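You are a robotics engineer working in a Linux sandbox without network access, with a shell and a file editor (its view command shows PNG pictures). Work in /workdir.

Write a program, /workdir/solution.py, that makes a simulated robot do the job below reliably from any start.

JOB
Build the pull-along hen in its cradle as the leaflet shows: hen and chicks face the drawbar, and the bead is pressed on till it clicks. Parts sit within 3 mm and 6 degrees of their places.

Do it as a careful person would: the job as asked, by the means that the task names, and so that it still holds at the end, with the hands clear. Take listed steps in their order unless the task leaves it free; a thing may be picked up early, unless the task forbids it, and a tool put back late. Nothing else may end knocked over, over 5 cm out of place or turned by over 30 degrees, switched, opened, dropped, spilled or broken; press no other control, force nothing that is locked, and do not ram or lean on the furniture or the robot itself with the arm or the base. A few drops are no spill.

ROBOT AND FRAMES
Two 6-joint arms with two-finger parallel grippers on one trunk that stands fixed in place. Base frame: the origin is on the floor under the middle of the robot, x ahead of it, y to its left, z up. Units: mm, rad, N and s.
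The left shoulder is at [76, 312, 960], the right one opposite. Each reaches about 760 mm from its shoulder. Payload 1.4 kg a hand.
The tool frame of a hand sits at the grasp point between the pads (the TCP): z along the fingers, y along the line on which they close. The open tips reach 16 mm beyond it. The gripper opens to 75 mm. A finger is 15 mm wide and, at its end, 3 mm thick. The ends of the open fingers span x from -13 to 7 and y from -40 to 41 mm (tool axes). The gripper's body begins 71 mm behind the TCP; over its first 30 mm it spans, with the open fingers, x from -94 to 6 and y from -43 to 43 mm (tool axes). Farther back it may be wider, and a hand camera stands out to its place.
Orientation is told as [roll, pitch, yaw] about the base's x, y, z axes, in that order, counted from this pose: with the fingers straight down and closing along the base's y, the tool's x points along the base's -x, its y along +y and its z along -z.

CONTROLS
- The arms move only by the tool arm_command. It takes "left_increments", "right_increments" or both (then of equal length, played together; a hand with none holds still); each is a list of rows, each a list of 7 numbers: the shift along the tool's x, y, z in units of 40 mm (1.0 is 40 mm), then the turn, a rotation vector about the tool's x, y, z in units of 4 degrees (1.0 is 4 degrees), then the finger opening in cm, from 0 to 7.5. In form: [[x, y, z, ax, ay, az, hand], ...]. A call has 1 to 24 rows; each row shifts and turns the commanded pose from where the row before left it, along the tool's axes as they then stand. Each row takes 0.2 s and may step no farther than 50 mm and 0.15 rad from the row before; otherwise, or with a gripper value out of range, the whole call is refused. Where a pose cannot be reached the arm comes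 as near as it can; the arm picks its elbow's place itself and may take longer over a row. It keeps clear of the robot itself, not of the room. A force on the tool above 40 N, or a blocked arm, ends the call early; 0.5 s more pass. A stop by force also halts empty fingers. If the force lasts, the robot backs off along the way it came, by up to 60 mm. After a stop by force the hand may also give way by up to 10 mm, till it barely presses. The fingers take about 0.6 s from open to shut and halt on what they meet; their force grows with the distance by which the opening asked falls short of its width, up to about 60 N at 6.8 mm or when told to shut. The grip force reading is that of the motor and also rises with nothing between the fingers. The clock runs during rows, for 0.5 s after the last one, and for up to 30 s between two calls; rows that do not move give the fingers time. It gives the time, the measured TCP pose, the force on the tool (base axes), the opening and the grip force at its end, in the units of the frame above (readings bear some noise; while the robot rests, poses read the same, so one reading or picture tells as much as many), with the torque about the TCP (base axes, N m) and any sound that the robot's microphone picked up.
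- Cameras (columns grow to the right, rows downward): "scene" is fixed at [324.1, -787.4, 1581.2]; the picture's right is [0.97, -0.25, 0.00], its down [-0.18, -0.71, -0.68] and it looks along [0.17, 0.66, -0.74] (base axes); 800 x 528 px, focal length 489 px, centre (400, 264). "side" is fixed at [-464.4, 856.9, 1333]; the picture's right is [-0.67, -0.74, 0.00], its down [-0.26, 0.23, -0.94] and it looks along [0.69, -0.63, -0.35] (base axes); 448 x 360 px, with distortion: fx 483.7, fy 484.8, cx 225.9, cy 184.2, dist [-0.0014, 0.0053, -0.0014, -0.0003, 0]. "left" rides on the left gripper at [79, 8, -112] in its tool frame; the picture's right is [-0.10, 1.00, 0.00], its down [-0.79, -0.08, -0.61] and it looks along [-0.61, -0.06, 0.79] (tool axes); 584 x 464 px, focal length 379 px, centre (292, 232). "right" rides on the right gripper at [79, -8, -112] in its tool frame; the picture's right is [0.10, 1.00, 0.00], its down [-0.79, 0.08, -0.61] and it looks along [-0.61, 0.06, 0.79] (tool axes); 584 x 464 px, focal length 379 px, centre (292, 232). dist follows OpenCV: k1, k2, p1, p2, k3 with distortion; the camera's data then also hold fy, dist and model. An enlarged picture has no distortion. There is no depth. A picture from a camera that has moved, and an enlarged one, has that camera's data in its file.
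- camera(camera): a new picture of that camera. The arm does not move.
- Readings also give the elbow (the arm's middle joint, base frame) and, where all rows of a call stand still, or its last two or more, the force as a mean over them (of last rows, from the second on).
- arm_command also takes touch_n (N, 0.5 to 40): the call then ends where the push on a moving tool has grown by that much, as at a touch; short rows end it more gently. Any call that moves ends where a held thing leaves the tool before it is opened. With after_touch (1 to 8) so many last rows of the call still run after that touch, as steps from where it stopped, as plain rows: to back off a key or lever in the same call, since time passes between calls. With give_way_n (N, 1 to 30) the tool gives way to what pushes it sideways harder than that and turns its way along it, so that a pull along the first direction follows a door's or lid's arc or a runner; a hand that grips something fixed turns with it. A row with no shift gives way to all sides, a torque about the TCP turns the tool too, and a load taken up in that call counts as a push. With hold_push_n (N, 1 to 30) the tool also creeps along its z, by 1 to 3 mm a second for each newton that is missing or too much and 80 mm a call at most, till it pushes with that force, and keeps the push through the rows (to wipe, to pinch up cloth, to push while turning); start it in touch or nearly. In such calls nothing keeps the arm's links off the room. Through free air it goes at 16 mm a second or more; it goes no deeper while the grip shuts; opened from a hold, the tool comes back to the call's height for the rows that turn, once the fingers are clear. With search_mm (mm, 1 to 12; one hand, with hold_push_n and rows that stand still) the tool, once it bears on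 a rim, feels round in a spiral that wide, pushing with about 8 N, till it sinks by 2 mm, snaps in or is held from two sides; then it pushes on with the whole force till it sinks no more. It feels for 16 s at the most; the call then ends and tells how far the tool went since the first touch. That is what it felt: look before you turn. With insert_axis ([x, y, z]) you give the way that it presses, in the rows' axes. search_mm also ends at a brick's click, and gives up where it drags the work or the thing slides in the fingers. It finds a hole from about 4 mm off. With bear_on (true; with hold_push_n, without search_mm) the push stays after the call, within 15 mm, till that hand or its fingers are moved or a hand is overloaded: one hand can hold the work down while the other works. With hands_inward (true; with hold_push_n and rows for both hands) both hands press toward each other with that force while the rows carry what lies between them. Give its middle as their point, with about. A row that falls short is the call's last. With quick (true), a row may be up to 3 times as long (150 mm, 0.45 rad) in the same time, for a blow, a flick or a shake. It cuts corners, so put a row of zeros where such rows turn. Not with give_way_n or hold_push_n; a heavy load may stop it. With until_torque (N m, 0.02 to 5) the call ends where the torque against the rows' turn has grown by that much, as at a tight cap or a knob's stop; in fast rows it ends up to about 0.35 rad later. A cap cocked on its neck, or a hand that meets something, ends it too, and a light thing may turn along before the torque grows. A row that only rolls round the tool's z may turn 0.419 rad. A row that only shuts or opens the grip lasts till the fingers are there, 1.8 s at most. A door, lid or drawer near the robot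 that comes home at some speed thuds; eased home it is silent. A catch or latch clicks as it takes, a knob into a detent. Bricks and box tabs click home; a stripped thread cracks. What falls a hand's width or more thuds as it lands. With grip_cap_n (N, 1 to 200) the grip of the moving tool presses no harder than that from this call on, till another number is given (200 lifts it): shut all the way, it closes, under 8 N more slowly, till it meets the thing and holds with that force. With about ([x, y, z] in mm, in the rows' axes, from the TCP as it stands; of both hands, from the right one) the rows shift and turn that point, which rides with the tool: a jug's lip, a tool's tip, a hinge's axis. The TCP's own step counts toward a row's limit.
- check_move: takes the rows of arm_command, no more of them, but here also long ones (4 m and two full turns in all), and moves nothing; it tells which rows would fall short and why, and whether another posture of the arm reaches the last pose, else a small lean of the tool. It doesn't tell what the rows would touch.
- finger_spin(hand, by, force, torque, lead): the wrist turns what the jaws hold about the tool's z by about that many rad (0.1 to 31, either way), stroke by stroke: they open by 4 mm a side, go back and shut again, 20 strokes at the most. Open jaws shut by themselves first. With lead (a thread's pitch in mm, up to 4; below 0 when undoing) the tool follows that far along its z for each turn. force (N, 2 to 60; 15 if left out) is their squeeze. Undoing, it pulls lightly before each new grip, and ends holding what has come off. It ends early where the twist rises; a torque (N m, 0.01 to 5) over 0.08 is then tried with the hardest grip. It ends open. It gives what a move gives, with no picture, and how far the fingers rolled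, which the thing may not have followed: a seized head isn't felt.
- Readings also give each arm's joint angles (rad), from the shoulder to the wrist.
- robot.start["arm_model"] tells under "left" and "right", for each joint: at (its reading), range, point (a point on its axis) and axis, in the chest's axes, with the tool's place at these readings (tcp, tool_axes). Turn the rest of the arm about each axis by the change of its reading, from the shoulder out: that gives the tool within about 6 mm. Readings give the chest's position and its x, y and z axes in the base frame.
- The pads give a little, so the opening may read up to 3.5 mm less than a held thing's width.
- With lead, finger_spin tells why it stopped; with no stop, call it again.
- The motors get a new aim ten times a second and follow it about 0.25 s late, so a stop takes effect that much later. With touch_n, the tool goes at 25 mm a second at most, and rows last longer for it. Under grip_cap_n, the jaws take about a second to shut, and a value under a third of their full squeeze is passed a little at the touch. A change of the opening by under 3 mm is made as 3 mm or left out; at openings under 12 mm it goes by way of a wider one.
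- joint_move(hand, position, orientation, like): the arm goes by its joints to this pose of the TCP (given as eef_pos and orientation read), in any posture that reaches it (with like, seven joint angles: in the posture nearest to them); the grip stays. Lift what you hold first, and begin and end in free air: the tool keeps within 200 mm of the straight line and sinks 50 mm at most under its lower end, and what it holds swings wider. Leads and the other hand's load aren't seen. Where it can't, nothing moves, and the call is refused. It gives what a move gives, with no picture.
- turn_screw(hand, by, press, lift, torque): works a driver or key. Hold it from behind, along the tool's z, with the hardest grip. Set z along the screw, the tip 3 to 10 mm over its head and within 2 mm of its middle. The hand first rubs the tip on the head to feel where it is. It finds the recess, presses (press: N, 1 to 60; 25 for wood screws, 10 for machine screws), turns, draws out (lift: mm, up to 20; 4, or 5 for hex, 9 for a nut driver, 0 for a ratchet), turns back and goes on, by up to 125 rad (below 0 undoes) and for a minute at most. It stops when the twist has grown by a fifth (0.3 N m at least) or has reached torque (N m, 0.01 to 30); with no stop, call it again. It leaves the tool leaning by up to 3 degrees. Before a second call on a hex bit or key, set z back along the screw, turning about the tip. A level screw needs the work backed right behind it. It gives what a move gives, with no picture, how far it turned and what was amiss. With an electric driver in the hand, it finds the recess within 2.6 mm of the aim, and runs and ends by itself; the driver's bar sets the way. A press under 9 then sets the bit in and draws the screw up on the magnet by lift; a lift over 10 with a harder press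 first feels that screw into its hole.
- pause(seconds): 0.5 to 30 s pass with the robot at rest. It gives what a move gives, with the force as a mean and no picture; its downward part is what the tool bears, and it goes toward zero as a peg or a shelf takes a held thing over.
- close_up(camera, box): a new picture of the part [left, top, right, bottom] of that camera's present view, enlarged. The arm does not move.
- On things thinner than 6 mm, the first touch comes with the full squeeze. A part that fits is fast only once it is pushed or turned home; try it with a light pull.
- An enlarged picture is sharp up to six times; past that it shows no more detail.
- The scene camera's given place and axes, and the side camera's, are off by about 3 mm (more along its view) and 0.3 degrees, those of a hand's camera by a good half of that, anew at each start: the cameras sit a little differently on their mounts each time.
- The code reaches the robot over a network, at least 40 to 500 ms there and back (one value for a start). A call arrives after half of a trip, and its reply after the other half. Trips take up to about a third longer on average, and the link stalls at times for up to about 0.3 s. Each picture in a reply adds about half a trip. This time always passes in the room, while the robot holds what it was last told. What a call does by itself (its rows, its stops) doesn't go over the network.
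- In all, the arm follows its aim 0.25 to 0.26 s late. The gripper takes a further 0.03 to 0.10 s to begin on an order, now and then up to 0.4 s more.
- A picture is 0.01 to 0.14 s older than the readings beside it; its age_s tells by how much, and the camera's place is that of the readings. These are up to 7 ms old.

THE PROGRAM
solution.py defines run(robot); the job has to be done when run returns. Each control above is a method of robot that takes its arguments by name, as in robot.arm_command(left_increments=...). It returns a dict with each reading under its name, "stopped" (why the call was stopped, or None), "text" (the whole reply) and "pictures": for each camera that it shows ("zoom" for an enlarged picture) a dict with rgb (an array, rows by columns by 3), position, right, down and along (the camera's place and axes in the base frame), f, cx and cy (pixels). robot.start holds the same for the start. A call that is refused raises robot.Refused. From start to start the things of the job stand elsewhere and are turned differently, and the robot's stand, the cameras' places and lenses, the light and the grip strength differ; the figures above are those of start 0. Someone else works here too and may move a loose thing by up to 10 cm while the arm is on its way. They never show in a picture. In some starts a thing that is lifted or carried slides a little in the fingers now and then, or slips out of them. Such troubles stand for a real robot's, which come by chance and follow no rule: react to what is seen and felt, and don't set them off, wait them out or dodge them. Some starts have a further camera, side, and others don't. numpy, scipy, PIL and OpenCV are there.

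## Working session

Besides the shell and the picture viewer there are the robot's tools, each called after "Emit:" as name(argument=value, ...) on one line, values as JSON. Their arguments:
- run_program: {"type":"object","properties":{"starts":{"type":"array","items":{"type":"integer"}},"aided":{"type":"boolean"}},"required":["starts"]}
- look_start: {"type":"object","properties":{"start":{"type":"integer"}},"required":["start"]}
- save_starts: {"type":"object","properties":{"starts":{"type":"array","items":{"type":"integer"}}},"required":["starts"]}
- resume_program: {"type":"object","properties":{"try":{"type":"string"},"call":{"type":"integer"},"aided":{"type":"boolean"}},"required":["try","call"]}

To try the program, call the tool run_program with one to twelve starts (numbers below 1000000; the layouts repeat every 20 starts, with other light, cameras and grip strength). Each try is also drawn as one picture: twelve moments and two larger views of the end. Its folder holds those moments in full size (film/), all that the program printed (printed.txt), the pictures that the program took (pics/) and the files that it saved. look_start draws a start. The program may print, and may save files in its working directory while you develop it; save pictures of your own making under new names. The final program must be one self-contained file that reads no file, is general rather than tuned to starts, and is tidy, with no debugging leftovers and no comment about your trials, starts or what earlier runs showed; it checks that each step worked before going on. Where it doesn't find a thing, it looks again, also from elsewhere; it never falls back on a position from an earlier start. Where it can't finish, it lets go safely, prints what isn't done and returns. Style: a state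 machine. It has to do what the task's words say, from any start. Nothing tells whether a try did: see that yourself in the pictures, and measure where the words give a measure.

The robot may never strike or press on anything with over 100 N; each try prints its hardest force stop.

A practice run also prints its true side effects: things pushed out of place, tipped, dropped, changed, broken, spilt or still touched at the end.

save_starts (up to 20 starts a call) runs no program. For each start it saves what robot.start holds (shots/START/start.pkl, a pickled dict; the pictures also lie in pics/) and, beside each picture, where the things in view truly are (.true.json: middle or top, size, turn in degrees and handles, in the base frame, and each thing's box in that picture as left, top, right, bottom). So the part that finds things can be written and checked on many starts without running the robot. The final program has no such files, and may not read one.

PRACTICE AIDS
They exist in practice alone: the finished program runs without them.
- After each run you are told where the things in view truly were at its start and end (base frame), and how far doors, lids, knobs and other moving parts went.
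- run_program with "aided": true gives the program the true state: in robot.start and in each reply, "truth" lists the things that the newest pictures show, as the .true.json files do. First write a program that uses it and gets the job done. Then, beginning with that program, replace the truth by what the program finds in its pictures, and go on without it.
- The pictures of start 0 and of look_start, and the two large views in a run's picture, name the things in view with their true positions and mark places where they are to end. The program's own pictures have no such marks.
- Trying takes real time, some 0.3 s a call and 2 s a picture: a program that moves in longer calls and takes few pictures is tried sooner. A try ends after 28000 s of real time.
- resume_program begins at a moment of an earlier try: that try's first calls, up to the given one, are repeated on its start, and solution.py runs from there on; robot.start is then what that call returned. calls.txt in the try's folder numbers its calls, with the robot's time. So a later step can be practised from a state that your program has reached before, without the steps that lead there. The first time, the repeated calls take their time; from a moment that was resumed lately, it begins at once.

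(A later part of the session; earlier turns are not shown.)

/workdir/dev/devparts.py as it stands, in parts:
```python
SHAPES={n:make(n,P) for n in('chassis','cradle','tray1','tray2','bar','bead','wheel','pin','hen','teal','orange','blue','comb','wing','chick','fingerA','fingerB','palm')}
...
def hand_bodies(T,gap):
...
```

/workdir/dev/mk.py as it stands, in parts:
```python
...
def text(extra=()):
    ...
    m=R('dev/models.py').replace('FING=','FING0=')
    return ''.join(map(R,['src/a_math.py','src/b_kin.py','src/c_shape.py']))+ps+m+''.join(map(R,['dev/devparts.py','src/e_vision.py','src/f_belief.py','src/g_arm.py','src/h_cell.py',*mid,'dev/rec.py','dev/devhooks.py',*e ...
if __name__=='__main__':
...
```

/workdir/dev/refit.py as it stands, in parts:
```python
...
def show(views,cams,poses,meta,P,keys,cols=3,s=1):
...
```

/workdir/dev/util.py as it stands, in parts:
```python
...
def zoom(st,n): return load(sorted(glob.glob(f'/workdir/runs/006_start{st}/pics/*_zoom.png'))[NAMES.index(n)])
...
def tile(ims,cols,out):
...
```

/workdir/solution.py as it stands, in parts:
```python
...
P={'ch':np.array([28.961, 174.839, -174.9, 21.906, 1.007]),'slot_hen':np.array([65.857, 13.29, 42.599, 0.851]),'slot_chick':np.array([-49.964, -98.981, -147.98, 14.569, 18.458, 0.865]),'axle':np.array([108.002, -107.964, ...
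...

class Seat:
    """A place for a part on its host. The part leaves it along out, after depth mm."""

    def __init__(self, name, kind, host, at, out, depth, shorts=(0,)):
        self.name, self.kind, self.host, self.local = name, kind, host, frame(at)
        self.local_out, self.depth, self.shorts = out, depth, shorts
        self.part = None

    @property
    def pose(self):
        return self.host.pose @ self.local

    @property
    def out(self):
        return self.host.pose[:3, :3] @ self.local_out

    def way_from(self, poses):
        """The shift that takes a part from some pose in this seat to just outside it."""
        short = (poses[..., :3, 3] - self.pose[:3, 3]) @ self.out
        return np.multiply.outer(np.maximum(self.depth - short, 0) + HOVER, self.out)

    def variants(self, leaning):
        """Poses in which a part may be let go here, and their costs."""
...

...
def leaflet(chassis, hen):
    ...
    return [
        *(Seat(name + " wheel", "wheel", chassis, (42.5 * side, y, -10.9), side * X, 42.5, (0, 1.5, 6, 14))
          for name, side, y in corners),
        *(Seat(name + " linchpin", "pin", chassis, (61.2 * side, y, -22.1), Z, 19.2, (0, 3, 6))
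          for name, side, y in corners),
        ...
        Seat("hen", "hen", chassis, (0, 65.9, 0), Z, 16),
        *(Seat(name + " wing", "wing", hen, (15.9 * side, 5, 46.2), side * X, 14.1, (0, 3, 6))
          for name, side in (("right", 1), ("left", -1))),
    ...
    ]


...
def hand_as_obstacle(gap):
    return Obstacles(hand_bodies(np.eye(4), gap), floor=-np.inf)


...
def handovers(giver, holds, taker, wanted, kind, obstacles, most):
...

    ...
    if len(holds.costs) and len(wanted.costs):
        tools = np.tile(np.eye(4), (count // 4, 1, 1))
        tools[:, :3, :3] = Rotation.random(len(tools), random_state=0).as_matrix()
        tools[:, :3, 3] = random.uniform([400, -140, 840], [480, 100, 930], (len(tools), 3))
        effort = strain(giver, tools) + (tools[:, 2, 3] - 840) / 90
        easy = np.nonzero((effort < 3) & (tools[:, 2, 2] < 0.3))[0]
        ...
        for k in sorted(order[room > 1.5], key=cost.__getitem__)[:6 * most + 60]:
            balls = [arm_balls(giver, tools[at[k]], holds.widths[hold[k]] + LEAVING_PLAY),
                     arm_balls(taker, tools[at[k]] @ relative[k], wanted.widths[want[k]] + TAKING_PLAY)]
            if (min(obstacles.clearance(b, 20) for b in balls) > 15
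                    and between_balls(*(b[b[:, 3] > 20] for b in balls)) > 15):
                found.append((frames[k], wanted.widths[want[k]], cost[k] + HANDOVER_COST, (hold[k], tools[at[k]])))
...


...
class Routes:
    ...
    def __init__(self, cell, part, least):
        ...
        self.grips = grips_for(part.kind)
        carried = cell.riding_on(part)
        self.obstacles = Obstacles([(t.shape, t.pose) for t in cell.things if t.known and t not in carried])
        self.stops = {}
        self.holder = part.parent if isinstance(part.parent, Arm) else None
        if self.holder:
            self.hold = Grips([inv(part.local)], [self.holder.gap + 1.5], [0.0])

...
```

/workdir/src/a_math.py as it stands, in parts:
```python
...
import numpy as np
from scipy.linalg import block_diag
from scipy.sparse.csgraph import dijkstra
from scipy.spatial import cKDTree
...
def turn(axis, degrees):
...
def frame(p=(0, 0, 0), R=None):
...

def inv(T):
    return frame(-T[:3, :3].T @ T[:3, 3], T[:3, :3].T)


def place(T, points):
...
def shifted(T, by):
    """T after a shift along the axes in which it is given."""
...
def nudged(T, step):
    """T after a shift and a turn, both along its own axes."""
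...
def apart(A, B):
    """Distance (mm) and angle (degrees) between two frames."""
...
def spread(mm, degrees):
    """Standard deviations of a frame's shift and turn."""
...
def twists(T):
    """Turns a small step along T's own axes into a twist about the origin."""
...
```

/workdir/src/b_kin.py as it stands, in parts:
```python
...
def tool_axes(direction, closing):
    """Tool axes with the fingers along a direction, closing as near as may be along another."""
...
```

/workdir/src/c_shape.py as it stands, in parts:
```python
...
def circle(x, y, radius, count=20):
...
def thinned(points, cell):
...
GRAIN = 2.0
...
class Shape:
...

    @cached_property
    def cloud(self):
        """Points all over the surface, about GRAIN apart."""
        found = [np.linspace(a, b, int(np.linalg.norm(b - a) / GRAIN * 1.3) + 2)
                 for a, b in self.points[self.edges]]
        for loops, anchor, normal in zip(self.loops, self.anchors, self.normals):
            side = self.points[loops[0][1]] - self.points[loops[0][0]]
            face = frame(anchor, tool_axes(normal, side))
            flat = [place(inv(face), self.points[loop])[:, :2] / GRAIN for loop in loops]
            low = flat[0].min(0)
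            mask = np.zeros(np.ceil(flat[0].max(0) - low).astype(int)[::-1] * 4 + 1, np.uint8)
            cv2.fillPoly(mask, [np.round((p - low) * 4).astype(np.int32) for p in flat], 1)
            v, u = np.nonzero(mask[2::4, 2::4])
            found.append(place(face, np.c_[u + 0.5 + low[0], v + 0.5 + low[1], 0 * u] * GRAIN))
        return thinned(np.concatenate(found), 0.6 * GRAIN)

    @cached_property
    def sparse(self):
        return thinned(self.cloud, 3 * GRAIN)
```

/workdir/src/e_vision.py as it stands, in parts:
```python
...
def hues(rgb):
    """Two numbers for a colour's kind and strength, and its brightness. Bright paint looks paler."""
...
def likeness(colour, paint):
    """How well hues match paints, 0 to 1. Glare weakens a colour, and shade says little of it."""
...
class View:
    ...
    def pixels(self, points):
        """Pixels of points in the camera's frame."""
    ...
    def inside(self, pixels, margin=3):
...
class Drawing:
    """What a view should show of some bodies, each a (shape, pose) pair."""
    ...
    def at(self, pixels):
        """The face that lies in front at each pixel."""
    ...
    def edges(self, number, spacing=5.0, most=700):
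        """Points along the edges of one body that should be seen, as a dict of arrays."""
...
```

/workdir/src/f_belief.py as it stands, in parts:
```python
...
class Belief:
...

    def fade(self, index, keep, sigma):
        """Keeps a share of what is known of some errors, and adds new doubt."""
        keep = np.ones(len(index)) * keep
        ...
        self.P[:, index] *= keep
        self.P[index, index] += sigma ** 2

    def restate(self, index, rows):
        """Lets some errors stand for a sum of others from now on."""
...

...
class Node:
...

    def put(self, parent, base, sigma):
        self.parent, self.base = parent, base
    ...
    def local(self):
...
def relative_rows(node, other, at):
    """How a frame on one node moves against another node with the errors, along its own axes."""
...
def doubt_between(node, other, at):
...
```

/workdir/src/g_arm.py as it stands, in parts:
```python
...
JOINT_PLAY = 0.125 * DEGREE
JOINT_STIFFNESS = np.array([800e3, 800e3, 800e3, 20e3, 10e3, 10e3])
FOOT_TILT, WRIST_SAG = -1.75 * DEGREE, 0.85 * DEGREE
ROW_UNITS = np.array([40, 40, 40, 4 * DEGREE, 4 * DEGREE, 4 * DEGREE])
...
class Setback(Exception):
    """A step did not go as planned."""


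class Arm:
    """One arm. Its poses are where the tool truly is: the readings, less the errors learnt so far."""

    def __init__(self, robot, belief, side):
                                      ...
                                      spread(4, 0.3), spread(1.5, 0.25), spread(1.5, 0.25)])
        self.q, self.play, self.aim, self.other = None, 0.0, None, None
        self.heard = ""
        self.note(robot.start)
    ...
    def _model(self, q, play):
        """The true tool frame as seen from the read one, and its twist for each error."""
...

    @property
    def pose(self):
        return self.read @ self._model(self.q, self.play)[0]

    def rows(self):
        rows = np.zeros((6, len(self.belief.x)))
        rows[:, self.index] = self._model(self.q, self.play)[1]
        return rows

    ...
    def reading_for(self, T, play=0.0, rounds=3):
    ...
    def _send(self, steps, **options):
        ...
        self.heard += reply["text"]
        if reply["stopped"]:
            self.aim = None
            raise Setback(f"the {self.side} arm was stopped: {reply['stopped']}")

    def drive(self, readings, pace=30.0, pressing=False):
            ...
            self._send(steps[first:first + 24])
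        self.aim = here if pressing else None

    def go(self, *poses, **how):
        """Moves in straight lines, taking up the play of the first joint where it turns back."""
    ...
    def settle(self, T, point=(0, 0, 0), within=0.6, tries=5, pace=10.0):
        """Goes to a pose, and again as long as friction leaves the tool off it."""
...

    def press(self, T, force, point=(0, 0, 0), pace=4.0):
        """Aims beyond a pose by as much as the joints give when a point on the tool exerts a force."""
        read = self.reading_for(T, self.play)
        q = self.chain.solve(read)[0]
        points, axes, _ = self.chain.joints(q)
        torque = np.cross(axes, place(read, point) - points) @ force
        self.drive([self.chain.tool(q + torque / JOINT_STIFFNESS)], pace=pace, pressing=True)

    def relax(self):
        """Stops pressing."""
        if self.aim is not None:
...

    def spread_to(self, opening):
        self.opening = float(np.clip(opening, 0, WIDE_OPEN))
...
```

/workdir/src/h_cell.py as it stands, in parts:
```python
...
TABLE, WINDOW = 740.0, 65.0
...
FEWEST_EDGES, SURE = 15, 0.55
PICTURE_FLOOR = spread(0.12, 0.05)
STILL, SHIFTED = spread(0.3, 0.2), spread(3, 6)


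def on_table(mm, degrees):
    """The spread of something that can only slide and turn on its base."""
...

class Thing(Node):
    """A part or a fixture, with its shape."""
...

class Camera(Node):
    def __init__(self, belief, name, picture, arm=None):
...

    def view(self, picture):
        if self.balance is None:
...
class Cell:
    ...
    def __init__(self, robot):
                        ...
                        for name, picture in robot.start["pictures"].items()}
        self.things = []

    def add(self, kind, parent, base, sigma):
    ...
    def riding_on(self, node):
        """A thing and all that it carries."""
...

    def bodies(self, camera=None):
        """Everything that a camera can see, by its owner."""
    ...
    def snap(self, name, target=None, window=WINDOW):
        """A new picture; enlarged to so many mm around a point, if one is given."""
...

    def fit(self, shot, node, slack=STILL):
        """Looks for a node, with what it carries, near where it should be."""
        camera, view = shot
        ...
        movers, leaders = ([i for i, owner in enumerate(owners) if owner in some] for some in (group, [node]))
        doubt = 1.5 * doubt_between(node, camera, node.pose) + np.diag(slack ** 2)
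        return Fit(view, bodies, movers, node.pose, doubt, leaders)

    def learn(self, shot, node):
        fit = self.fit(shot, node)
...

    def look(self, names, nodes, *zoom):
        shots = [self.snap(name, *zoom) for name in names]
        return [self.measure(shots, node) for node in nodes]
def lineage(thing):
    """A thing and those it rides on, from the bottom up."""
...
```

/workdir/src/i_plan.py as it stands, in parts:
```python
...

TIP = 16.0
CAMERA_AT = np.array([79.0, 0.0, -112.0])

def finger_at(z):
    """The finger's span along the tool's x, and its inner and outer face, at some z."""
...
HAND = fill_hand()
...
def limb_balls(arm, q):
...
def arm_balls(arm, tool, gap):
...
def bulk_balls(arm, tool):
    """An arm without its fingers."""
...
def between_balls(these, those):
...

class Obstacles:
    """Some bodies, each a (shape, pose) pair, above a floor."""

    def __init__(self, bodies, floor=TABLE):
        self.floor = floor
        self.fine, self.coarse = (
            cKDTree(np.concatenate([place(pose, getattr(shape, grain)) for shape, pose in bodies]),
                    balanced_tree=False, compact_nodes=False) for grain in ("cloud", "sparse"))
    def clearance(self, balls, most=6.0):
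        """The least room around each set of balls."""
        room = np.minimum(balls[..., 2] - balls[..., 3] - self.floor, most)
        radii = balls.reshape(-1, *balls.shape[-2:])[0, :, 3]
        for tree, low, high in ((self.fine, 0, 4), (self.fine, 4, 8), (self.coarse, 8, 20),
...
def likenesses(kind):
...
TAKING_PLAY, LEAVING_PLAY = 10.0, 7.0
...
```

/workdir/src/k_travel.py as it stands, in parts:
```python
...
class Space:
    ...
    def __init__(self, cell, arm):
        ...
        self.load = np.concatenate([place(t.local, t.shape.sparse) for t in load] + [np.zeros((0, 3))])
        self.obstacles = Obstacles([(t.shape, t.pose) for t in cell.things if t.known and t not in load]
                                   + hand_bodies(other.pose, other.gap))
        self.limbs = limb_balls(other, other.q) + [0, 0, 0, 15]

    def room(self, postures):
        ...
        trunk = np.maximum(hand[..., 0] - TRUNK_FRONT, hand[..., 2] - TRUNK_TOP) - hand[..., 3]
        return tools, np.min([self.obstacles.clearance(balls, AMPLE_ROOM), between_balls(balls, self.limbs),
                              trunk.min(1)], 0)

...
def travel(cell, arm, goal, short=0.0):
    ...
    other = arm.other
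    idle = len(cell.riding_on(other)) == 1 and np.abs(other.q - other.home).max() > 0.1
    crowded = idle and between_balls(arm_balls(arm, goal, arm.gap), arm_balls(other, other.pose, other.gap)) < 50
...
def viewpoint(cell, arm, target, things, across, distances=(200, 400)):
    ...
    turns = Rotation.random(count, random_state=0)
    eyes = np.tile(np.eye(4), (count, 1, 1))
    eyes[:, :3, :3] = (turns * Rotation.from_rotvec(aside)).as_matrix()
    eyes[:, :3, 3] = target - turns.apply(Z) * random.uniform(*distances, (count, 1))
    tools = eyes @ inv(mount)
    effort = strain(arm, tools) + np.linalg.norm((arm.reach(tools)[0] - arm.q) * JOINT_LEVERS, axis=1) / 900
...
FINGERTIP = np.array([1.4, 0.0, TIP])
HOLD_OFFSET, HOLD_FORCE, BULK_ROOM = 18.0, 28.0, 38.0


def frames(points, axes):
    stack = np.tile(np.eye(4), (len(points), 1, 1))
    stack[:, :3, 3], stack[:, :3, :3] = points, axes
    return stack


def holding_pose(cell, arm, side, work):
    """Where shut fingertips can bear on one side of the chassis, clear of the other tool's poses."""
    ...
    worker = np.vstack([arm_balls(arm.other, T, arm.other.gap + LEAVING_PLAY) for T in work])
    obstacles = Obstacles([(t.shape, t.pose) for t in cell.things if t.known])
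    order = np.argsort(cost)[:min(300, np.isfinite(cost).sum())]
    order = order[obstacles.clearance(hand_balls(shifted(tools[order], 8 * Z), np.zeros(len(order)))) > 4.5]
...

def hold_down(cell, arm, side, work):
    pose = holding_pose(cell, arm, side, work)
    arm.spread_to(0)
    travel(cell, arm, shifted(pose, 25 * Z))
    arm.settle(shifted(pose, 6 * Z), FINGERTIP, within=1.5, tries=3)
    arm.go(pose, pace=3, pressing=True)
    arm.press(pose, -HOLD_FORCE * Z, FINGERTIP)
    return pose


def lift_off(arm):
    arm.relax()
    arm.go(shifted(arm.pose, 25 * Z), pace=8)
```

View /tmp/a.png

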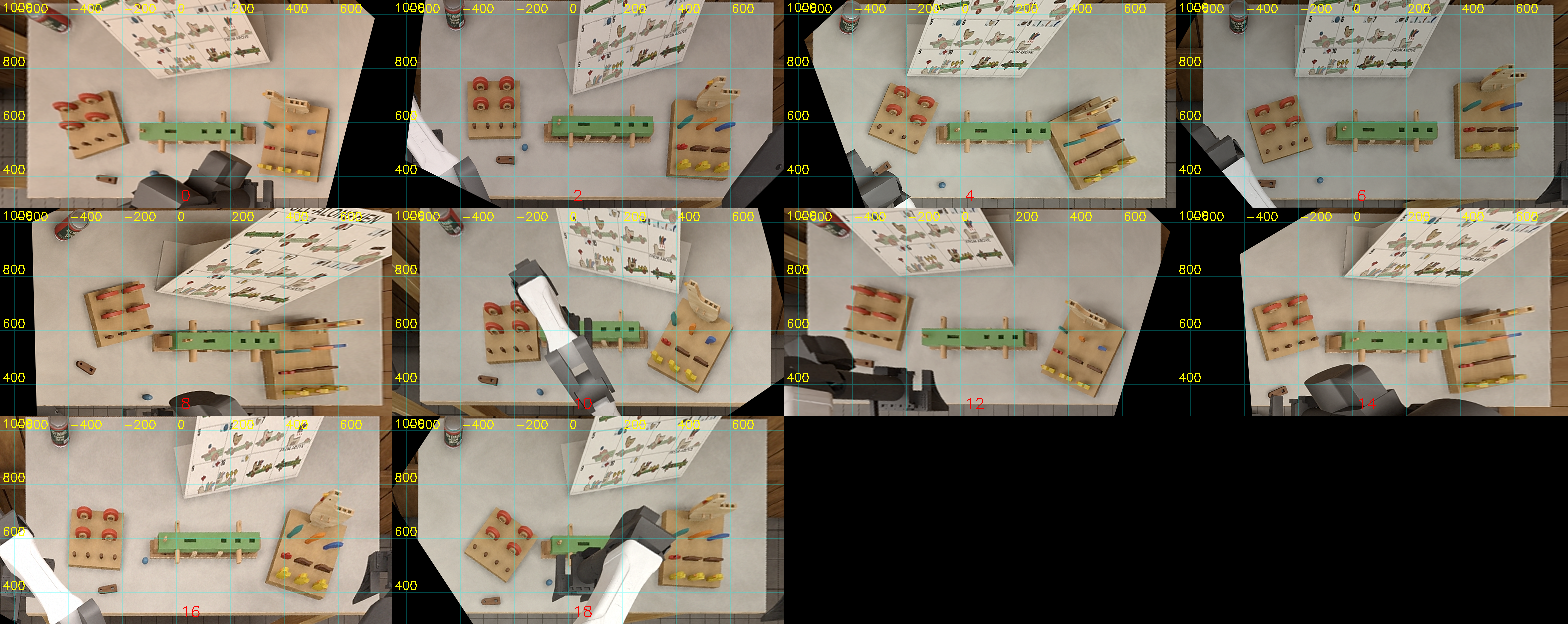

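```bash
cd /workdir && python3 - <<'E'
def edit(f,*pairs):
    s=open(f).read()
    for a,b in pairs:
        assert a in s,(f,a[:60]);s=s.replace(a,b)
    open(f,'w').write(s)
def between(f,a,b):
    s=open(f).read();i=s.index(a);return s[i:s.index(b,i)] if b else s[i:]
# math
edit('src/a_math.py',('def inv(T):','''def frames(points, axes):
    stack = np.tile(np.eye(4), (len(points), 1, 1))
    stack[:, :3, 3], stack[:, :3, :3] = points, axes
    return stack


def inv(T):'''),("from scipy.linalg import block_diag\n","from scipy.linalg import block_diag\n"))
edit('src/k_travel.py',(between('src/k_travel.py','def frames(','def holding_pose'),''))
# shapes: painted specks
edit('src/c_shape.py',(between('src/c_shape.py','    @cached_property\n    def cloud','    @cached_property\n    def sparse'),'''    @cached_property
    def specks(self):
        """Points all over the faces, about GRAIN apart, and the number of each one's face."""
        found = []
        for loops, anchor, normal in zip(self.loops, self.anchors, self.normals):
            side = self.points[loops[0][1]] - self.points[loops[0][0]]
            face = frame(anchor, tool_axes(normal, side))
            flat = [place(inv(face), self.points[loop])[:, :2] / GRAIN for loop in loops]
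            low = flat[0].min(0)
            mask = np.zeros(np.ceil(flat[0].max(0) - low).astype(int)[::-1] * 4 + 1, np.uint8)
            cv2.fillPoly(mask, [np.round((p - low) * 4).astype(np.int32) for p in flat], 1)
            v, u = np.nonzero(mask[2::4, 2::4])
            found.append(place(face, np.c_[u + 0.5 + low[0], v + 0.5 + low[1], 0 * u] * GRAIN))
        return np.concatenate(found), np.repeat(np.arange(len(found)), [len(points) for points in found])

    @cached_property
    def cloud(self):
        """The same, with points along the edges."""
        along = [np.linspace(a, b, int(np.linalg.norm(b - a) / GRAIN * 1.3) + 2) for a, b in self.points[self.edges]]
        return thinned(np.concatenate(along + [self.specks[0]]), 0.6 * GRAIN)

'''))
# belief
edit('src/f_belief.py',('''    def fade(self, index, keep, sigma):
        """Keeps a share of what is known of some errors, and adds new doubt."""''','''    def fade(self, index, keep, sigma):
        """Keeps a share of what is known of some errors, and adds new doubt: sigmas or a covariance."""'''),
("        self.P[index, index] += sigma ** 2\n","        self.P[np.ix_(index, index)] += np.diag(sigma ** 2) if sigma.ndim == 1 else sigma\n"),
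(between('src/f_belief.py','    def restate','    def learn'),''),
(between('src/f_belief.py','    def put(self','    @property\n    def local'),''))
# arm
edit('src/g_arm.py',('''    """A step did not go as planned."""
''','''    """A step did not go as planned."""


class Overload(Setback):
    """An arm was stopped by force."""
'''),
("JOINT_STIFFNESS = np.array([800e3, 800e3, 800e3, 20e3, 10e3, 10e3])\n","JOINT_STIFFNESS = np.array([420e3, 420e3, 420e3, 14e3, 11.5e3, 10e3])\nFLEX, FLEX_DOUBT = 0.17, spread(0.1, 0.07)\n"),
("""        self.q, self.play, self.aim, self.other = None, 0.0, None, None
""","""        self.flex = belief.add(np.zeros(6))
        self.q, self.play, self.other = None, 0.0, None
        self.aim, self.escape = None, None
"""),
("        return self.read @ self._model(self.q, self.play)[0]\n","        return nudged(self.read @ self._model(self.q, self.play)[0], self.belief.x[self.flex])\n"),
("        rows[:, self.index] = self._model(self.q, self.play)[1]\n","        rows[:, self.index], rows[:, self.flex] = self._model(self.q, self.play)[1], twists(self.pose)\n"),
('''        if reply["stopped"]:
            self.aim = None
            raise Setback(f"the {self.side} arm was stopped: {reply['stopped']}")
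''','''        if reply["stopped"] or "would meet" in reply["text"]:
            self.aim = None
            self._bend(np.zeros(3), 2.0)
            trouble = Overload if "force" in (reply["stopped"] or "") else Setback
            raise trouble(f"the {self.side} arm was stopped: {reply['stopped'] or 'too near the robot'}")

    def _bend(self, force, doubt):
        """The links bend under a force, which the readings do not show."""
        self.belief.fade(self.flex, 0, FLEX_DOUBT * doubt)
        self.belief.x[self.flex[:3]] = -FLEX * force @ self.read[:3, :3]
'''),
("        self.aim = here if pressing else None\n","        self.aim = here if pressing else None\n        self._bend(np.zeros(3), 3.0 * pressing)\n"),
("        read = self.reading_for(T, self.play)\n        q = self","        read = self.reading_for(shifted(T, FLEX * force), self.play)\n        q = self"),
("pace=pace, pressing=True)\n\n    def relax","pace=pace, pressing=True)\n        self._bend(force, 3.0 + np.linalg.norm(force))\n\n    def relax"),
("point=(0, 0, 0), pace=4.0):\n        \"\"\"Aims","point=(0, 0, 0), pace=6.0):\n        \"\"\"Aims"),
('''    def spread_to(self''','''    def get_clear(self):
        """Stops pressing and leaves close quarters by the way noted on entering them."""
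        self.relax()
        escape, self.escape = self.escape, None
        if escape is not None:
            self.go(shifted(self.pose, escape), pace=6)

    def spread_to(self'''))
# cell
edit('src/h_cell.py',(between('src/h_cell.py','class Thing(Node)','class Camera'),'''PINCH_POINT = frame([0, 0, 8])
SLID = spread([4, 0.6, 4], [3, 10, 3])


class Thing(Node):
    """A part or a fixture, with its shape. A held part's doubts are given along the hand's axes."""

    def __init__(self, belief, kind, parent, base, sigma):
        super().__init__(belief, parent, base, sigma)
        self.kind, self.shape = kind, SHAPES[kind]
        self.found, self.seat, self.play = True, None, sigma

    @property
    def holder(self):
        return self.parent if isinstance(self.parent, Arm) else None

    @property
    def known(self):
        return all(thing.found for thing in lineage(self))

    @property
    def wander(self):
        """How far it may go when something disturbs it."""
        if self.holder:
            return SLID
        if self.kind == "chassis":
            return spread(1.5, [0.5, 5, 0.4])
        return SHIFTED if self.parent or self.kind not in FIXTURES else on_table(12, 4)

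    def _doubt(self, sigma):
        axes = twists(inv(self.base) @ PINCH_POINT) if self.holder else np.eye(6)
        return axes * sigma ** 2 @ axes.T

    def put(self, parent, base, sigma):
        self.parent, self.base, self.play = parent, base, sigma
        self.belief.fade(self.index, 0, self._doubt(sigma))

    def loosen(self, sigma):
        if not isinstance(self.parent, Thing):
            self.base, self.belief.x[self.index] = self.local, 0
        self.belief.fade(self.index, 1, self._doubt(sigma))

    def jostle(self):
        """It may have moved within the play that it has on its host."""
        self.belief.fade(self.index, 0.7, 0.7 * self.play)


'''),
('STILL, SHIFTED = spread(0.3, 0.2), spread(3, 6)\n','STILL, SHIFTED = spread(0.3, 0.2), spread(3, 6)\nFIXTURES = ("cradle", "chassis", "tray1", "tray2")\n'),
("        self.things = []\n","        self.things, self.chassis = [], None\n"),
('''    def bodies(self, camera=None):''','''    def obstacles(self, without=(), extra=()):
        return Obstacles([(t.shape, t.pose) for t in self.things if t.known and t not in without] + [*extra])

    def bodies(self, camera=None):'''),
('''    def look(self, names, nodes, *zoom):
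        shots = [self.snap(name, *zoom) for name in names]''','''    def look(self, names, nodes, *zoom):
        shots = [self.snap(name, *zoom) for name in names if not zoom or self.cameras[name].covers(zoom[0])]'''),
('''    def view(self, picture):''','''    def covers(self, point):
        seen = place(inv(self.pose), point)
        return seen[2] > 40 and self.lens.inside(self.lens.pixels(seen), 10)

    def view(self, picture):'''))
# obstacles
edit('src/i_plan.py',('''class Obstacles:
    """Some bodies, each a (shape, pose) pair, above a floor."""

    def __init__(self, bodies, floor=TABLE):
        self.floor = floor
''','''def room_in_cell(balls):
    """The room above the table and before the strip at its back, where the leaflet leans."""
    x, y, z, radius = np.moveaxis(balls, -1, 0)
    leaflet = np.maximum(LEAFLET_FRONT + 0.3 * (z - TABLE) - x, np.maximum(y - 110, -320 - y))
    return np.minimum(z - TABLE, leaflet) - radius


class Obstacles:
    """Some bodies, each a (shape, pose) pair, in the cell or by themselves."""

    def __init__(self, bodies, in_cell=True):
        self.in_cell = in_cell
'''),("        room = np.minimum(balls[..., 2] - balls[..., 3] - self.floor, most)\n","        room = np.minimum(room_in_cell(balls), most) if self.in_cell else np.full(balls.shape[:-1], float(most))\n"),
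("np.concatenate([place(pose, getattr(shape, grain)) for shape, pose in bodies]),","np.concatenate([place(pose, getattr(shape, grain)) for shape, pose in bodies] + [[0 * Z]]),"),
("TIP = 16.0\n","TIP, LEAFLET_FRONT, BULK_ROOM = 16.0, 672.0, 36.0\n"))
edit('src/k_travel.py',("HOLD_OFFSET, HOLD_FORCE, BULK_ROOM = 18.0, 28.0, 38.0","HOLD_OFFSET, HOLD_FORCE = 18.0, 26.0"),
("    obstacles = Obstacles([(t.shape, t.pose) for t in cell.things if t.known])\n","    obstacles = cell.obstacles()\n"),
('''        self.obstacles = Obstacles([(t.shape, t.pose) for t in cell.things if t.known and t not in load]
                                   + hand_bodies(other.pose, other.gap))
        self.limbs = limb_balls(other, other.q) + [0, 0, 0, 15]
''','''        self.obstacles = cell.obstacles(load, hand_bodies(other.pose, other.gap))
        self.bulk = bulk_balls(other, other.pose)
'''),
('''        return tools, np.min([self.obstacles.clearance(balls, AMPLE_ROOM), between_balls(balls, self.limbs),
                              trunk.min(1)], 0)''','''        bulky = balls[:, np.r_[np.nonzero(HAND[:, 4] == 0)[0], hand.shape[1]:balls.shape[1]]]
        return tools, np.min([self.obstacles.clearance(balls, AMPLE_ROOM), between_balls(hand, self.bulk),
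                              between_balls(bulky, self.bulk) - BULK_ROOM + TRAVEL_ROOM, trunk.min(1)], 0)'''),
("    idle = len(cell.riding_on(other)) == 1 and np","    idle = len(cell.riding_on(other)) == 1 and other.escape is None and np"),
(between('src/k_travel.py','def hold_down(',None),'''def hold_down(cell, arm, side, work):
    """Presses on one side of the chassis until the arm is told to get clear."""
    pose = holding_pose(cell, arm, side, work)
    arm.spread_to(0)
    travel(cell, arm, shifted(pose, 28 * Z))
    arm.escape = 30 * Z
    arm.settle(shifted(pose, 8 * Z), FINGERTIP, within=1.5, tries=3)
    lowest = min(pose[2, 0] * (x - FINGERTIP[0]) for x in finger_at(TIP)[:2])
    arm.go(shifted(pose, -lowest * Z), pace=3, pressing=True)
    arm.press(shifted(pose, -lowest * Z), -HOLD_FORCE * Z, FINGERTIP)
    cell.chassis.jostle()
'''),
("    eyes = np.tile(np.eye(4), (count, 1, 1))\n    eyes[:, :3, :3] = (turns * Rotation.from_rotvec(aside)).as_matrix()\n    eyes[:, :3, 3] = target - turns.apply(Z) * random.uniform(*distances, (count, 1))\n",
 "    eyes = frames(target - turns.apply(Z) * random.uniform(*distances, (count, 1)),\n                  (turns * Rotation.from_rotvec(aside)).as_matrix())\n"))
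edit('src/j_route.py',(between('src/j_route.py','class Seat:','    @property\n    def pose'),'''class Seat:
    """A place for a part on its host. The part leaves it along out, after depth mm.

    Where working at it would roll the chassis, hold tells on which side to press the chassis down.
    """

    def __init__(self, name, kind, host, at, out, depth, hold=0):
        self.name, self.kind, self.host, self.local = name, kind, host, frame(at)
        self.local_out, self.depth, self.hold = out, depth, hold
        self.shorts = (0, 3, 6, 8) if kind == "wing" else (0,)
        self.whole, self.part, self.done = self, None, False

    @cached_property
    def perch(self):
        """The outer end of the seat, where a part can wait for a better grip or the other hand."""
        short = PERCHES[self.kind]
        perch = Seat(self.name, self.kind, self.host, self.local[:3, 3] + short * self.local_out,
                     self.local_out, self.depth - short, self.hold)
        perch.shorts, perch.whole = (0,), self
        return perch

'''),("class Seat:",'PERCHES = {"wheel": 12.0, "pin": 12.5, "wing": 8.0}\n\n\nclass Seat:'),
("(42.5 * side, y, -10.9), side * X, 42.5, (0, 1.5, 6, 14))","(41.3 * side, y, -10.9), side * X, 43.6)"),
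("(61.2 * side, y, -22.1), Z, 19.2, (0, 3, 6))","(61.2 * side, y, -22.1), Z, 19.2, -side)"),
("side * X, 14.1, (0, 3, 6))","side * X, 14.1, side)"),
("gap), floor=-np.inf)","gap), in_cell=False)"),
('''        tools = np.tile(np.eye(4), (count // 4, 1, 1))
        tools[:, :3, :3] = Rotation.random(len(tools), random_state=0).as_matrix()
        tools[:, :3, 3] = random.uniform([400, -140, 840], [480, 100, 930], (len(tools), 3))
''','''        tools = frames(random.uniform([400, -140, 840], [480, 100, 930], (count // 4, 3)),
                       Rotation.random(count // 4, random_state=0).as_matrix())
'''),
('''            balls = [arm_balls(giver, tools[at[k]], holds.widths[hold[k]] + LEAVING_PLAY),
                     arm_balls(taker, tools[at[k]] @ relative[k], wanted.widths[want[k]] + TAKING_PLAY)]
            if (min(obstacles.clearance(b, 20) for b in balls) > 15
                    and between_balls(*(b[b[:, 3] > 20] for b in balls)) > 15):''','''            hands = [(giver, tools[at[k]]), (taker, tools[at[k]] @ relative[k])]
            if (between_balls(*(bulk_balls(*hand) for hand in hands)) > BULK_ROOM + 4
                    and min(obstacles.clearance(arm_balls(*hand, 50), 20) for hand in hands) > 15):'''),
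('''        carried = cell.riding_on(part)
        self.obstacles = Obstacles([(t.shape, t.pose) for t in cell.things if t.known and t not in carried])
        self.stops = {}
        self.holder = part.parent if isinstance(part.parent, Arm) else None
''','''        self.obstacles, self.holder, self.stops = cell.obstacles(cell.riding_on(part)), part.holder, {}
'''))
E
cat > src/i_find.py <<'E'


# ---------------------------------------------------------------- finding things

RASTER, UNSEEN = 3.0, 0.25
WHOLE_TABLE = np.array([[320.0, -640.0], [780.0, 460.0]])


def rests(kind):
    """The ways in which a part may lie on a flat top, each with its lowest point at 0."""
    turns = {"wheel": [(Y, 90), (Y, 0)], "pin": [(Y, 90), (Y, 180)], "bar": [(Y, 0), (Y, 90)],
             "bead": [(Y, 0), (Y, 180), (Y, 90)]}.get(kind, [(Y, 90), (Y, -90)])
    axes = [turn(*how) for how in turns]
    return [frame(-(SHAPES[kind].points @ R[2]).min() * Z, R) for R in axes]


def stencil(cell, thing, rest):
    """Points on a thing at rest, with what it carries, and on the ground around it.

    Gives the points, their paints, and weights that reward the paint on the thing only.
    """
    points, paints = [], []
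    for member in cell.riding_on(thing):
        specks, faces = member.shape.specks
        pose = rest @ inv(thing.pose) @ member.pose
        shown = member.shape.normals[faces] @ pose[2, :3] > -0.3
        if member.seat and member is not thing:
            shown &= specks[:, 2] > member.shape.points[:, 2].min() + member.seat.depth
        points.append(place(pose, specks[shown]))
        paints.append(member.shape.paints[faces[shown]])
    points, paints = np.concatenate(points), np.concatenate(paints)
    kinds, counts = np.unique(paints, return_counts=True)
    main, kinds = kinds[counts.argmax()], kinds[counts > min(150, 0.1 * len(paints))]
    each, random = max(14, 60 // len(kinds)), np.random.default_rng(0)
    chosen = np.concatenate([random.choice(np.nonzero(paints == kind)[0], each) for kind in kinds])
    ways = circle(0, 0, 1, 24)
    rim = points[(points[:, :2] @ ways.T).argmax(0), :2] + 7 * ways
    return (np.vstack([points[chosen], np.c_[rim, np.full(len(rim), points[:, 2].min())]]),
            np.r_[paints[chosen], np.full(len(rim), main)],
            np.r_[np.full(len(chosen), 1 / len(chosen)), np.full(len(rim), -0.5 / len(rim))])


class Chart:
    """A picture's colours, laid out on level planes; what known things hide counts for little."""

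    def __init__(self, cell, shot, region, margin):
        camera, self.view = shot
        self.view.pose = camera.pose
        owners, bodies = cell.bodies(camera)
        drawing = Drawing(self.view, bodies)
        flat = [i for i, owner in enumerate(owners) if isinstance(owner, Thing) and owner.kind in FIXTURES]
        self.hidden = ~np.isin(drawing.owners, [-1, *flat])[drawing.face]
        self.taken = drawing.paints[drawing.face]
        self.hues = hues(cv2.blur(self.view.rgb, (2, 2)))
        self.margin = int(margin / RASTER) + 1
        self.corner, self.size = region[0], np.ceil((region[1] - region[0]) / RASTER).astype(int)
        self.maps, self.layers = {}, {}

    def layer(self, paint, level):
        if paint not in self.maps:
            like = np.minimum(1.5 * likeness(self.hues, paint), 1) * (self.taken != paint)
            self.maps[paint] = np.where(self.hidden, UNSEEN, like).astype(np.float32)
        if (paint, level) not in self.layers:
            view, origin = self.view, [*(self.corner - self.margin * RASTER), level * RASTER]
            lens = np.array([[view.f, 0, view.centre[0]], [0, view.f, view.centre[1]], [0, 0, 1]])
            plane = inv(view.pose)[:3] @ np.column_stack([[0, RASTER, 0, 0], [RASTER, 0, 0, 0], [*origin, 1]])
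            self.layers[paint, level] = cv2.warpPerspective(
                self.maps[paint], lens @ plane, tuple(self.size[::-1] + 2 * self.margin),
                flags=cv2.INTER_LINEAR | cv2.WARP_INVERSE_MAP, borderValue=UNSEEN)
        return self.layers[paint, level]

    def scores(self, points, paints, weights):
        """How well a stencil matches at each place of the region."""
        total = np.zeros(self.size, np.float32)
        for (i, j, level), paint, weight in zip(np.round(points / RASTER).astype(int), paints, weights):
            i, j = i + self.margin, j + self.margin
            cv2.scaleAdd(self.layer(paint, level)[i:i + self.size[0], j:j + self.size[1]], weight, total, total)
        return total


def guesses(cell, shot, thing, poses, region, count=4):
    """The likeliest few poses of a thing that rests in one of some ways, turned and shifted."""
    stencils = [stencil(cell, thing, pose) for pose in poses]
    reach = max(np.linalg.norm(points[:, :2], axis=1).max() for points, _, _ in stencils)
    chart, peaks = Chart(cell, shot, region, reach), []
    for pose, (points, paints, weights) in zip(poses, stencils):
        for yaw in np.linspace(0, 360, int(np.clip(reach / 2, 18, 72)), endpoint=False):
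            scores = chart.scores(points @ turn(Z, yaw).T, paints, weights)
            for _ in range(2):
                i, j = np.unravel_index(scores.argmax(), scores.shape)
                peaks.append((scores[i, j], frame([*(chart.corner + RASTER * np.array([i, j])), 0], turn(Z, yaw)) @ pose))
                scores[max(i - 12, 0):i + 13, max(j - 12, 0):j + 13] = 0
    chosen, same = [], likenesses(thing.kind)
    for score, pose in sorted(peaks, key=lambda peak: -peak[0]):
        if score < 0.36 or len(chosen) == count:
            break
        gaps = [apart(other @ same[(same[:, :3, :3] * (inv(other) @ pose)[:3, :3]).sum((1, 2)).argmax()], pose)
                for other in chosen]
        if all(mm > 20 or degrees > 35 for mm, degrees in gaps):
            chosen.append(pose)
    return chosen


def find(cell, shot, thing, poses, region=WHOLE_TABLE, slack=spread(4, [2, 2, 5])):
    """Looks for a lost thing all over a region of one picture, and tells whether it is there."""
    fits = []
    for pose in guesses(cell, shot, thing, poses, region):
        thing.found = True
        thing.put(None, pose, np.zeros(6))
        fits.append(cell.fit(shot, thing, slack, blind=True))
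        thing.found = False
    fits = [fit for fit in fits if fit.expected >= FEWEST_EDGES and fit.count >= FEWEST_EDGES]
    best = max(fits, key=lambda fit: fit.support + fit.sureness, default=None)
    if best is None or min(best.support, best.sureness) < 0.72:
        return False
    thing.found = True
    upright = best.start[2, 2] > 0.99 and abs(best.start[2, 3] - poses[0][2, 3]) < 1
    thing.put(None, best.start, on_table(40, 20) if upright else spread(15, 8))
    cell.belief.learn(relative_rows(thing, shot[0], best.start), best.information, best.pull, PICTURE_FLOOR)
    return True
E
python3 - <<'E'
s=open('/workdir/src/h_cell.py').read()
s=s.replace('''    def fit(self, shot, node, slack=STILL):
        """Looks for a node, with what it carries, near where it should be."""''','''    def fit(self, shot, node, slack=STILL, blind=False):
        """Looks for a node, with what it carries, near where it should be; if blind, within slack only."""''').replace("doubt = 1.5 * doubt_between(node, camera, node.pose) + np.diag(slack ** 2)","doubt = np.diag(slack ** 2) + (0 if blind else 1.5 * doubt_between(node, camera, node.pose))")
open('/workdir/src/h_cell.py','w').write(s)
E
cat dev/fake.py; cat dev/plantest.py | head -32; cat dev/mktrays.py
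```

```text
"offline dry run: perfect robot, no pictures"
from lib import *
exec(open('/workdir/dev/'+sys.argv[1]).read())
class Fake:
    class Refused(Exception): pass
    def __init__(s,st):
        s.start=pickle.load(open(f'/workdir/shots/{st}/start.pkl','rb'));s.start['truth']=json.load(open(f'/workdir/shots/{st}/pics/000_scene.true.json'))['things']
        s.r={k:v for k,v in s.start.items() if k!='pictures'};s.r['stopped']=None;s.r['text']='';s.rows=0
    def arm_command(s,**k):
        for h in('left','right'):
            rows=k.get(h+'_increments')
            if not rows: continue
            T=frame(s.r[h+'_eef_pos'],Rotation.from_euler('xyz',s.r[h+'_orientation']).as_matrix()@HAND_DOWN)
            for r in rows:
                d=np.array(r[:6])*ROW_UNITS;assert np.linalg.norm(d[:3])<=50 and np.linalg.norm(d[3:])<=.15;T=nudged(T,d);s.rows+=1
            s.r[h+'_eef_pos']=T[:3,3];s.r[h+'_orientation']=Rotation.from_matrix(T[:3,:3]@HAND_DOWN).as_euler('xyz')
            if rows[-1][6]>0: s.r[h+'_finger_gap']=rows[-1][6]*10
            elif 'grip_cap_n' in k: s.r[h+'_finger_gap']=JOB.move.width-1.7
        return dict(s.r)
Cell.look=lambda s,n,nodes,*z:[True]*len(nodes)
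for st in sys.argv[2:]:
    f=Fake(int(st));JOB=Job(Recorder(f));JOB.run();print('rows',f.rows)
from lib import *
class Fake:
    def __init__(s,st): s.start=pickle.load(open(f'/workdir/shots/{st}/start.pkl','rb'))
V='-v' in sys.argv
for st in [int(a) for a in sys.argv[1:] if a[0]!='-']:
    cell=Cell(Fake(st));populate(cell,TRAYS[tuple(truth(st)['walnut drawbar'][0]['centre'][:2])]);T0=time.time()
    seats=leaflet(cell.chassis,cell.parts['hen'][0]);done=[];line=[]
    for seat in seats:
        part=None;word='';c0=None
        for step in range(9):
            t=time.time();best=Move()
            relays=[s for s in seats if s.kind==seat.kind and s.part is None and s is not seat]
            for p in ([part] if part else [p for p in cell.parts[seat.kind] if p not in done]):
                m=Routes(cell,p,.4).first_move(seat,relays,best.cost)
                if m.cost<best.cost: best,who=m,p
            c0=c0 or best.cost
            if not best.arm:
                word+='!!';part=part or next(p for p in cell.parts[seat.kind] if p not in done);best=Move(0,cell.arms['left'],seat=seat,pose=np.eye(4));who=part
            part=who;a=best.arm
            if best.grip is not None:
                T=part.pose@best.grip if best.meeting is None else best.meeting@part.local@best.grip
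                word+=a.side[0].upper();a.gap=best.width-1.5;part.put(a,inv(best.grip),spread(.1,.1))
                if part.seat: part.seat.part=None
                part.seat=None;what='take' if best.meeting is None else 'pass'
            else:
                T=best.seat.pose@best.pose@inv(part.local);sh=np.linalg.norm(best.pose[:3,3]);what=f'put {best.seat.name} short {sh:.0f}';word+='.' if sh<2 else f'({sh:.0f})'
                part.put(best.seat.host,best.seat.local@frame(R=best.pose[:3,:3]) if seat.kind!='bar' else seat.local,spread(.1,.1));part.seat=best.seat;best.seat.part=part
            if V: print(f'{seat.name:22s} {a.side:5s} {what} cost {best.cost:4.1f} w {a.gap+1.5:4.1f} at',T[:3,3].round(),'dir',T[:3,2],f'{time.time()-t:.1f}s')
            if seat.part: break
        done.append(seat.part);line.append(f'{word}{c0:.0f}')
    print(st,' '.join(line),f'{time.time()-T0:.0f}s',flush=True)
import shapefit,pickle
from shapefit import *
G={}
for st in range(20):
    S=pickle.load(open(f'/workdir/shots/{st}/start.pkl','rb'));found=[]
    for cam,p in S['pictures'].items():
        v=View(p);xs,ys=np.meshgrid(np.arange(330,560,1.),np.arange(0,380,1.))
        px=v.project(np.stack([xs,ys,0*xs+752],-1).reshape(-1,3));ok=v.inside(px).reshape(xs.shape)
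        c=v.sample(px.reshape(*xs.shape,2));m=(c[...,2]-c[...,0])/(c.sum(-1)+30)*ok
        m=cv2.GaussianBlur(m.astype(np.float32),(0,0),6);k=np.unravel_index(m.argmax(),m.shape)
        found.append((cam,round(float(m[k]),2),xs[k],ys[k]))
    best=max(found,key=lambda f:f[1]+.2*(f[0]=='scene' and f[1]>.045));print(st,[f for f in found if f[1]>.03])
    G[st]=[g.round(5).tolist() for g in tray_truth(st)]+[[float(best[2]),float(best[3])]]
pickle.dump({tuple(truth(st)['walnut drawbar'][0]['centre'][:2]):G[st] for st in range(20)},open('trays.pkl','wb'))
```

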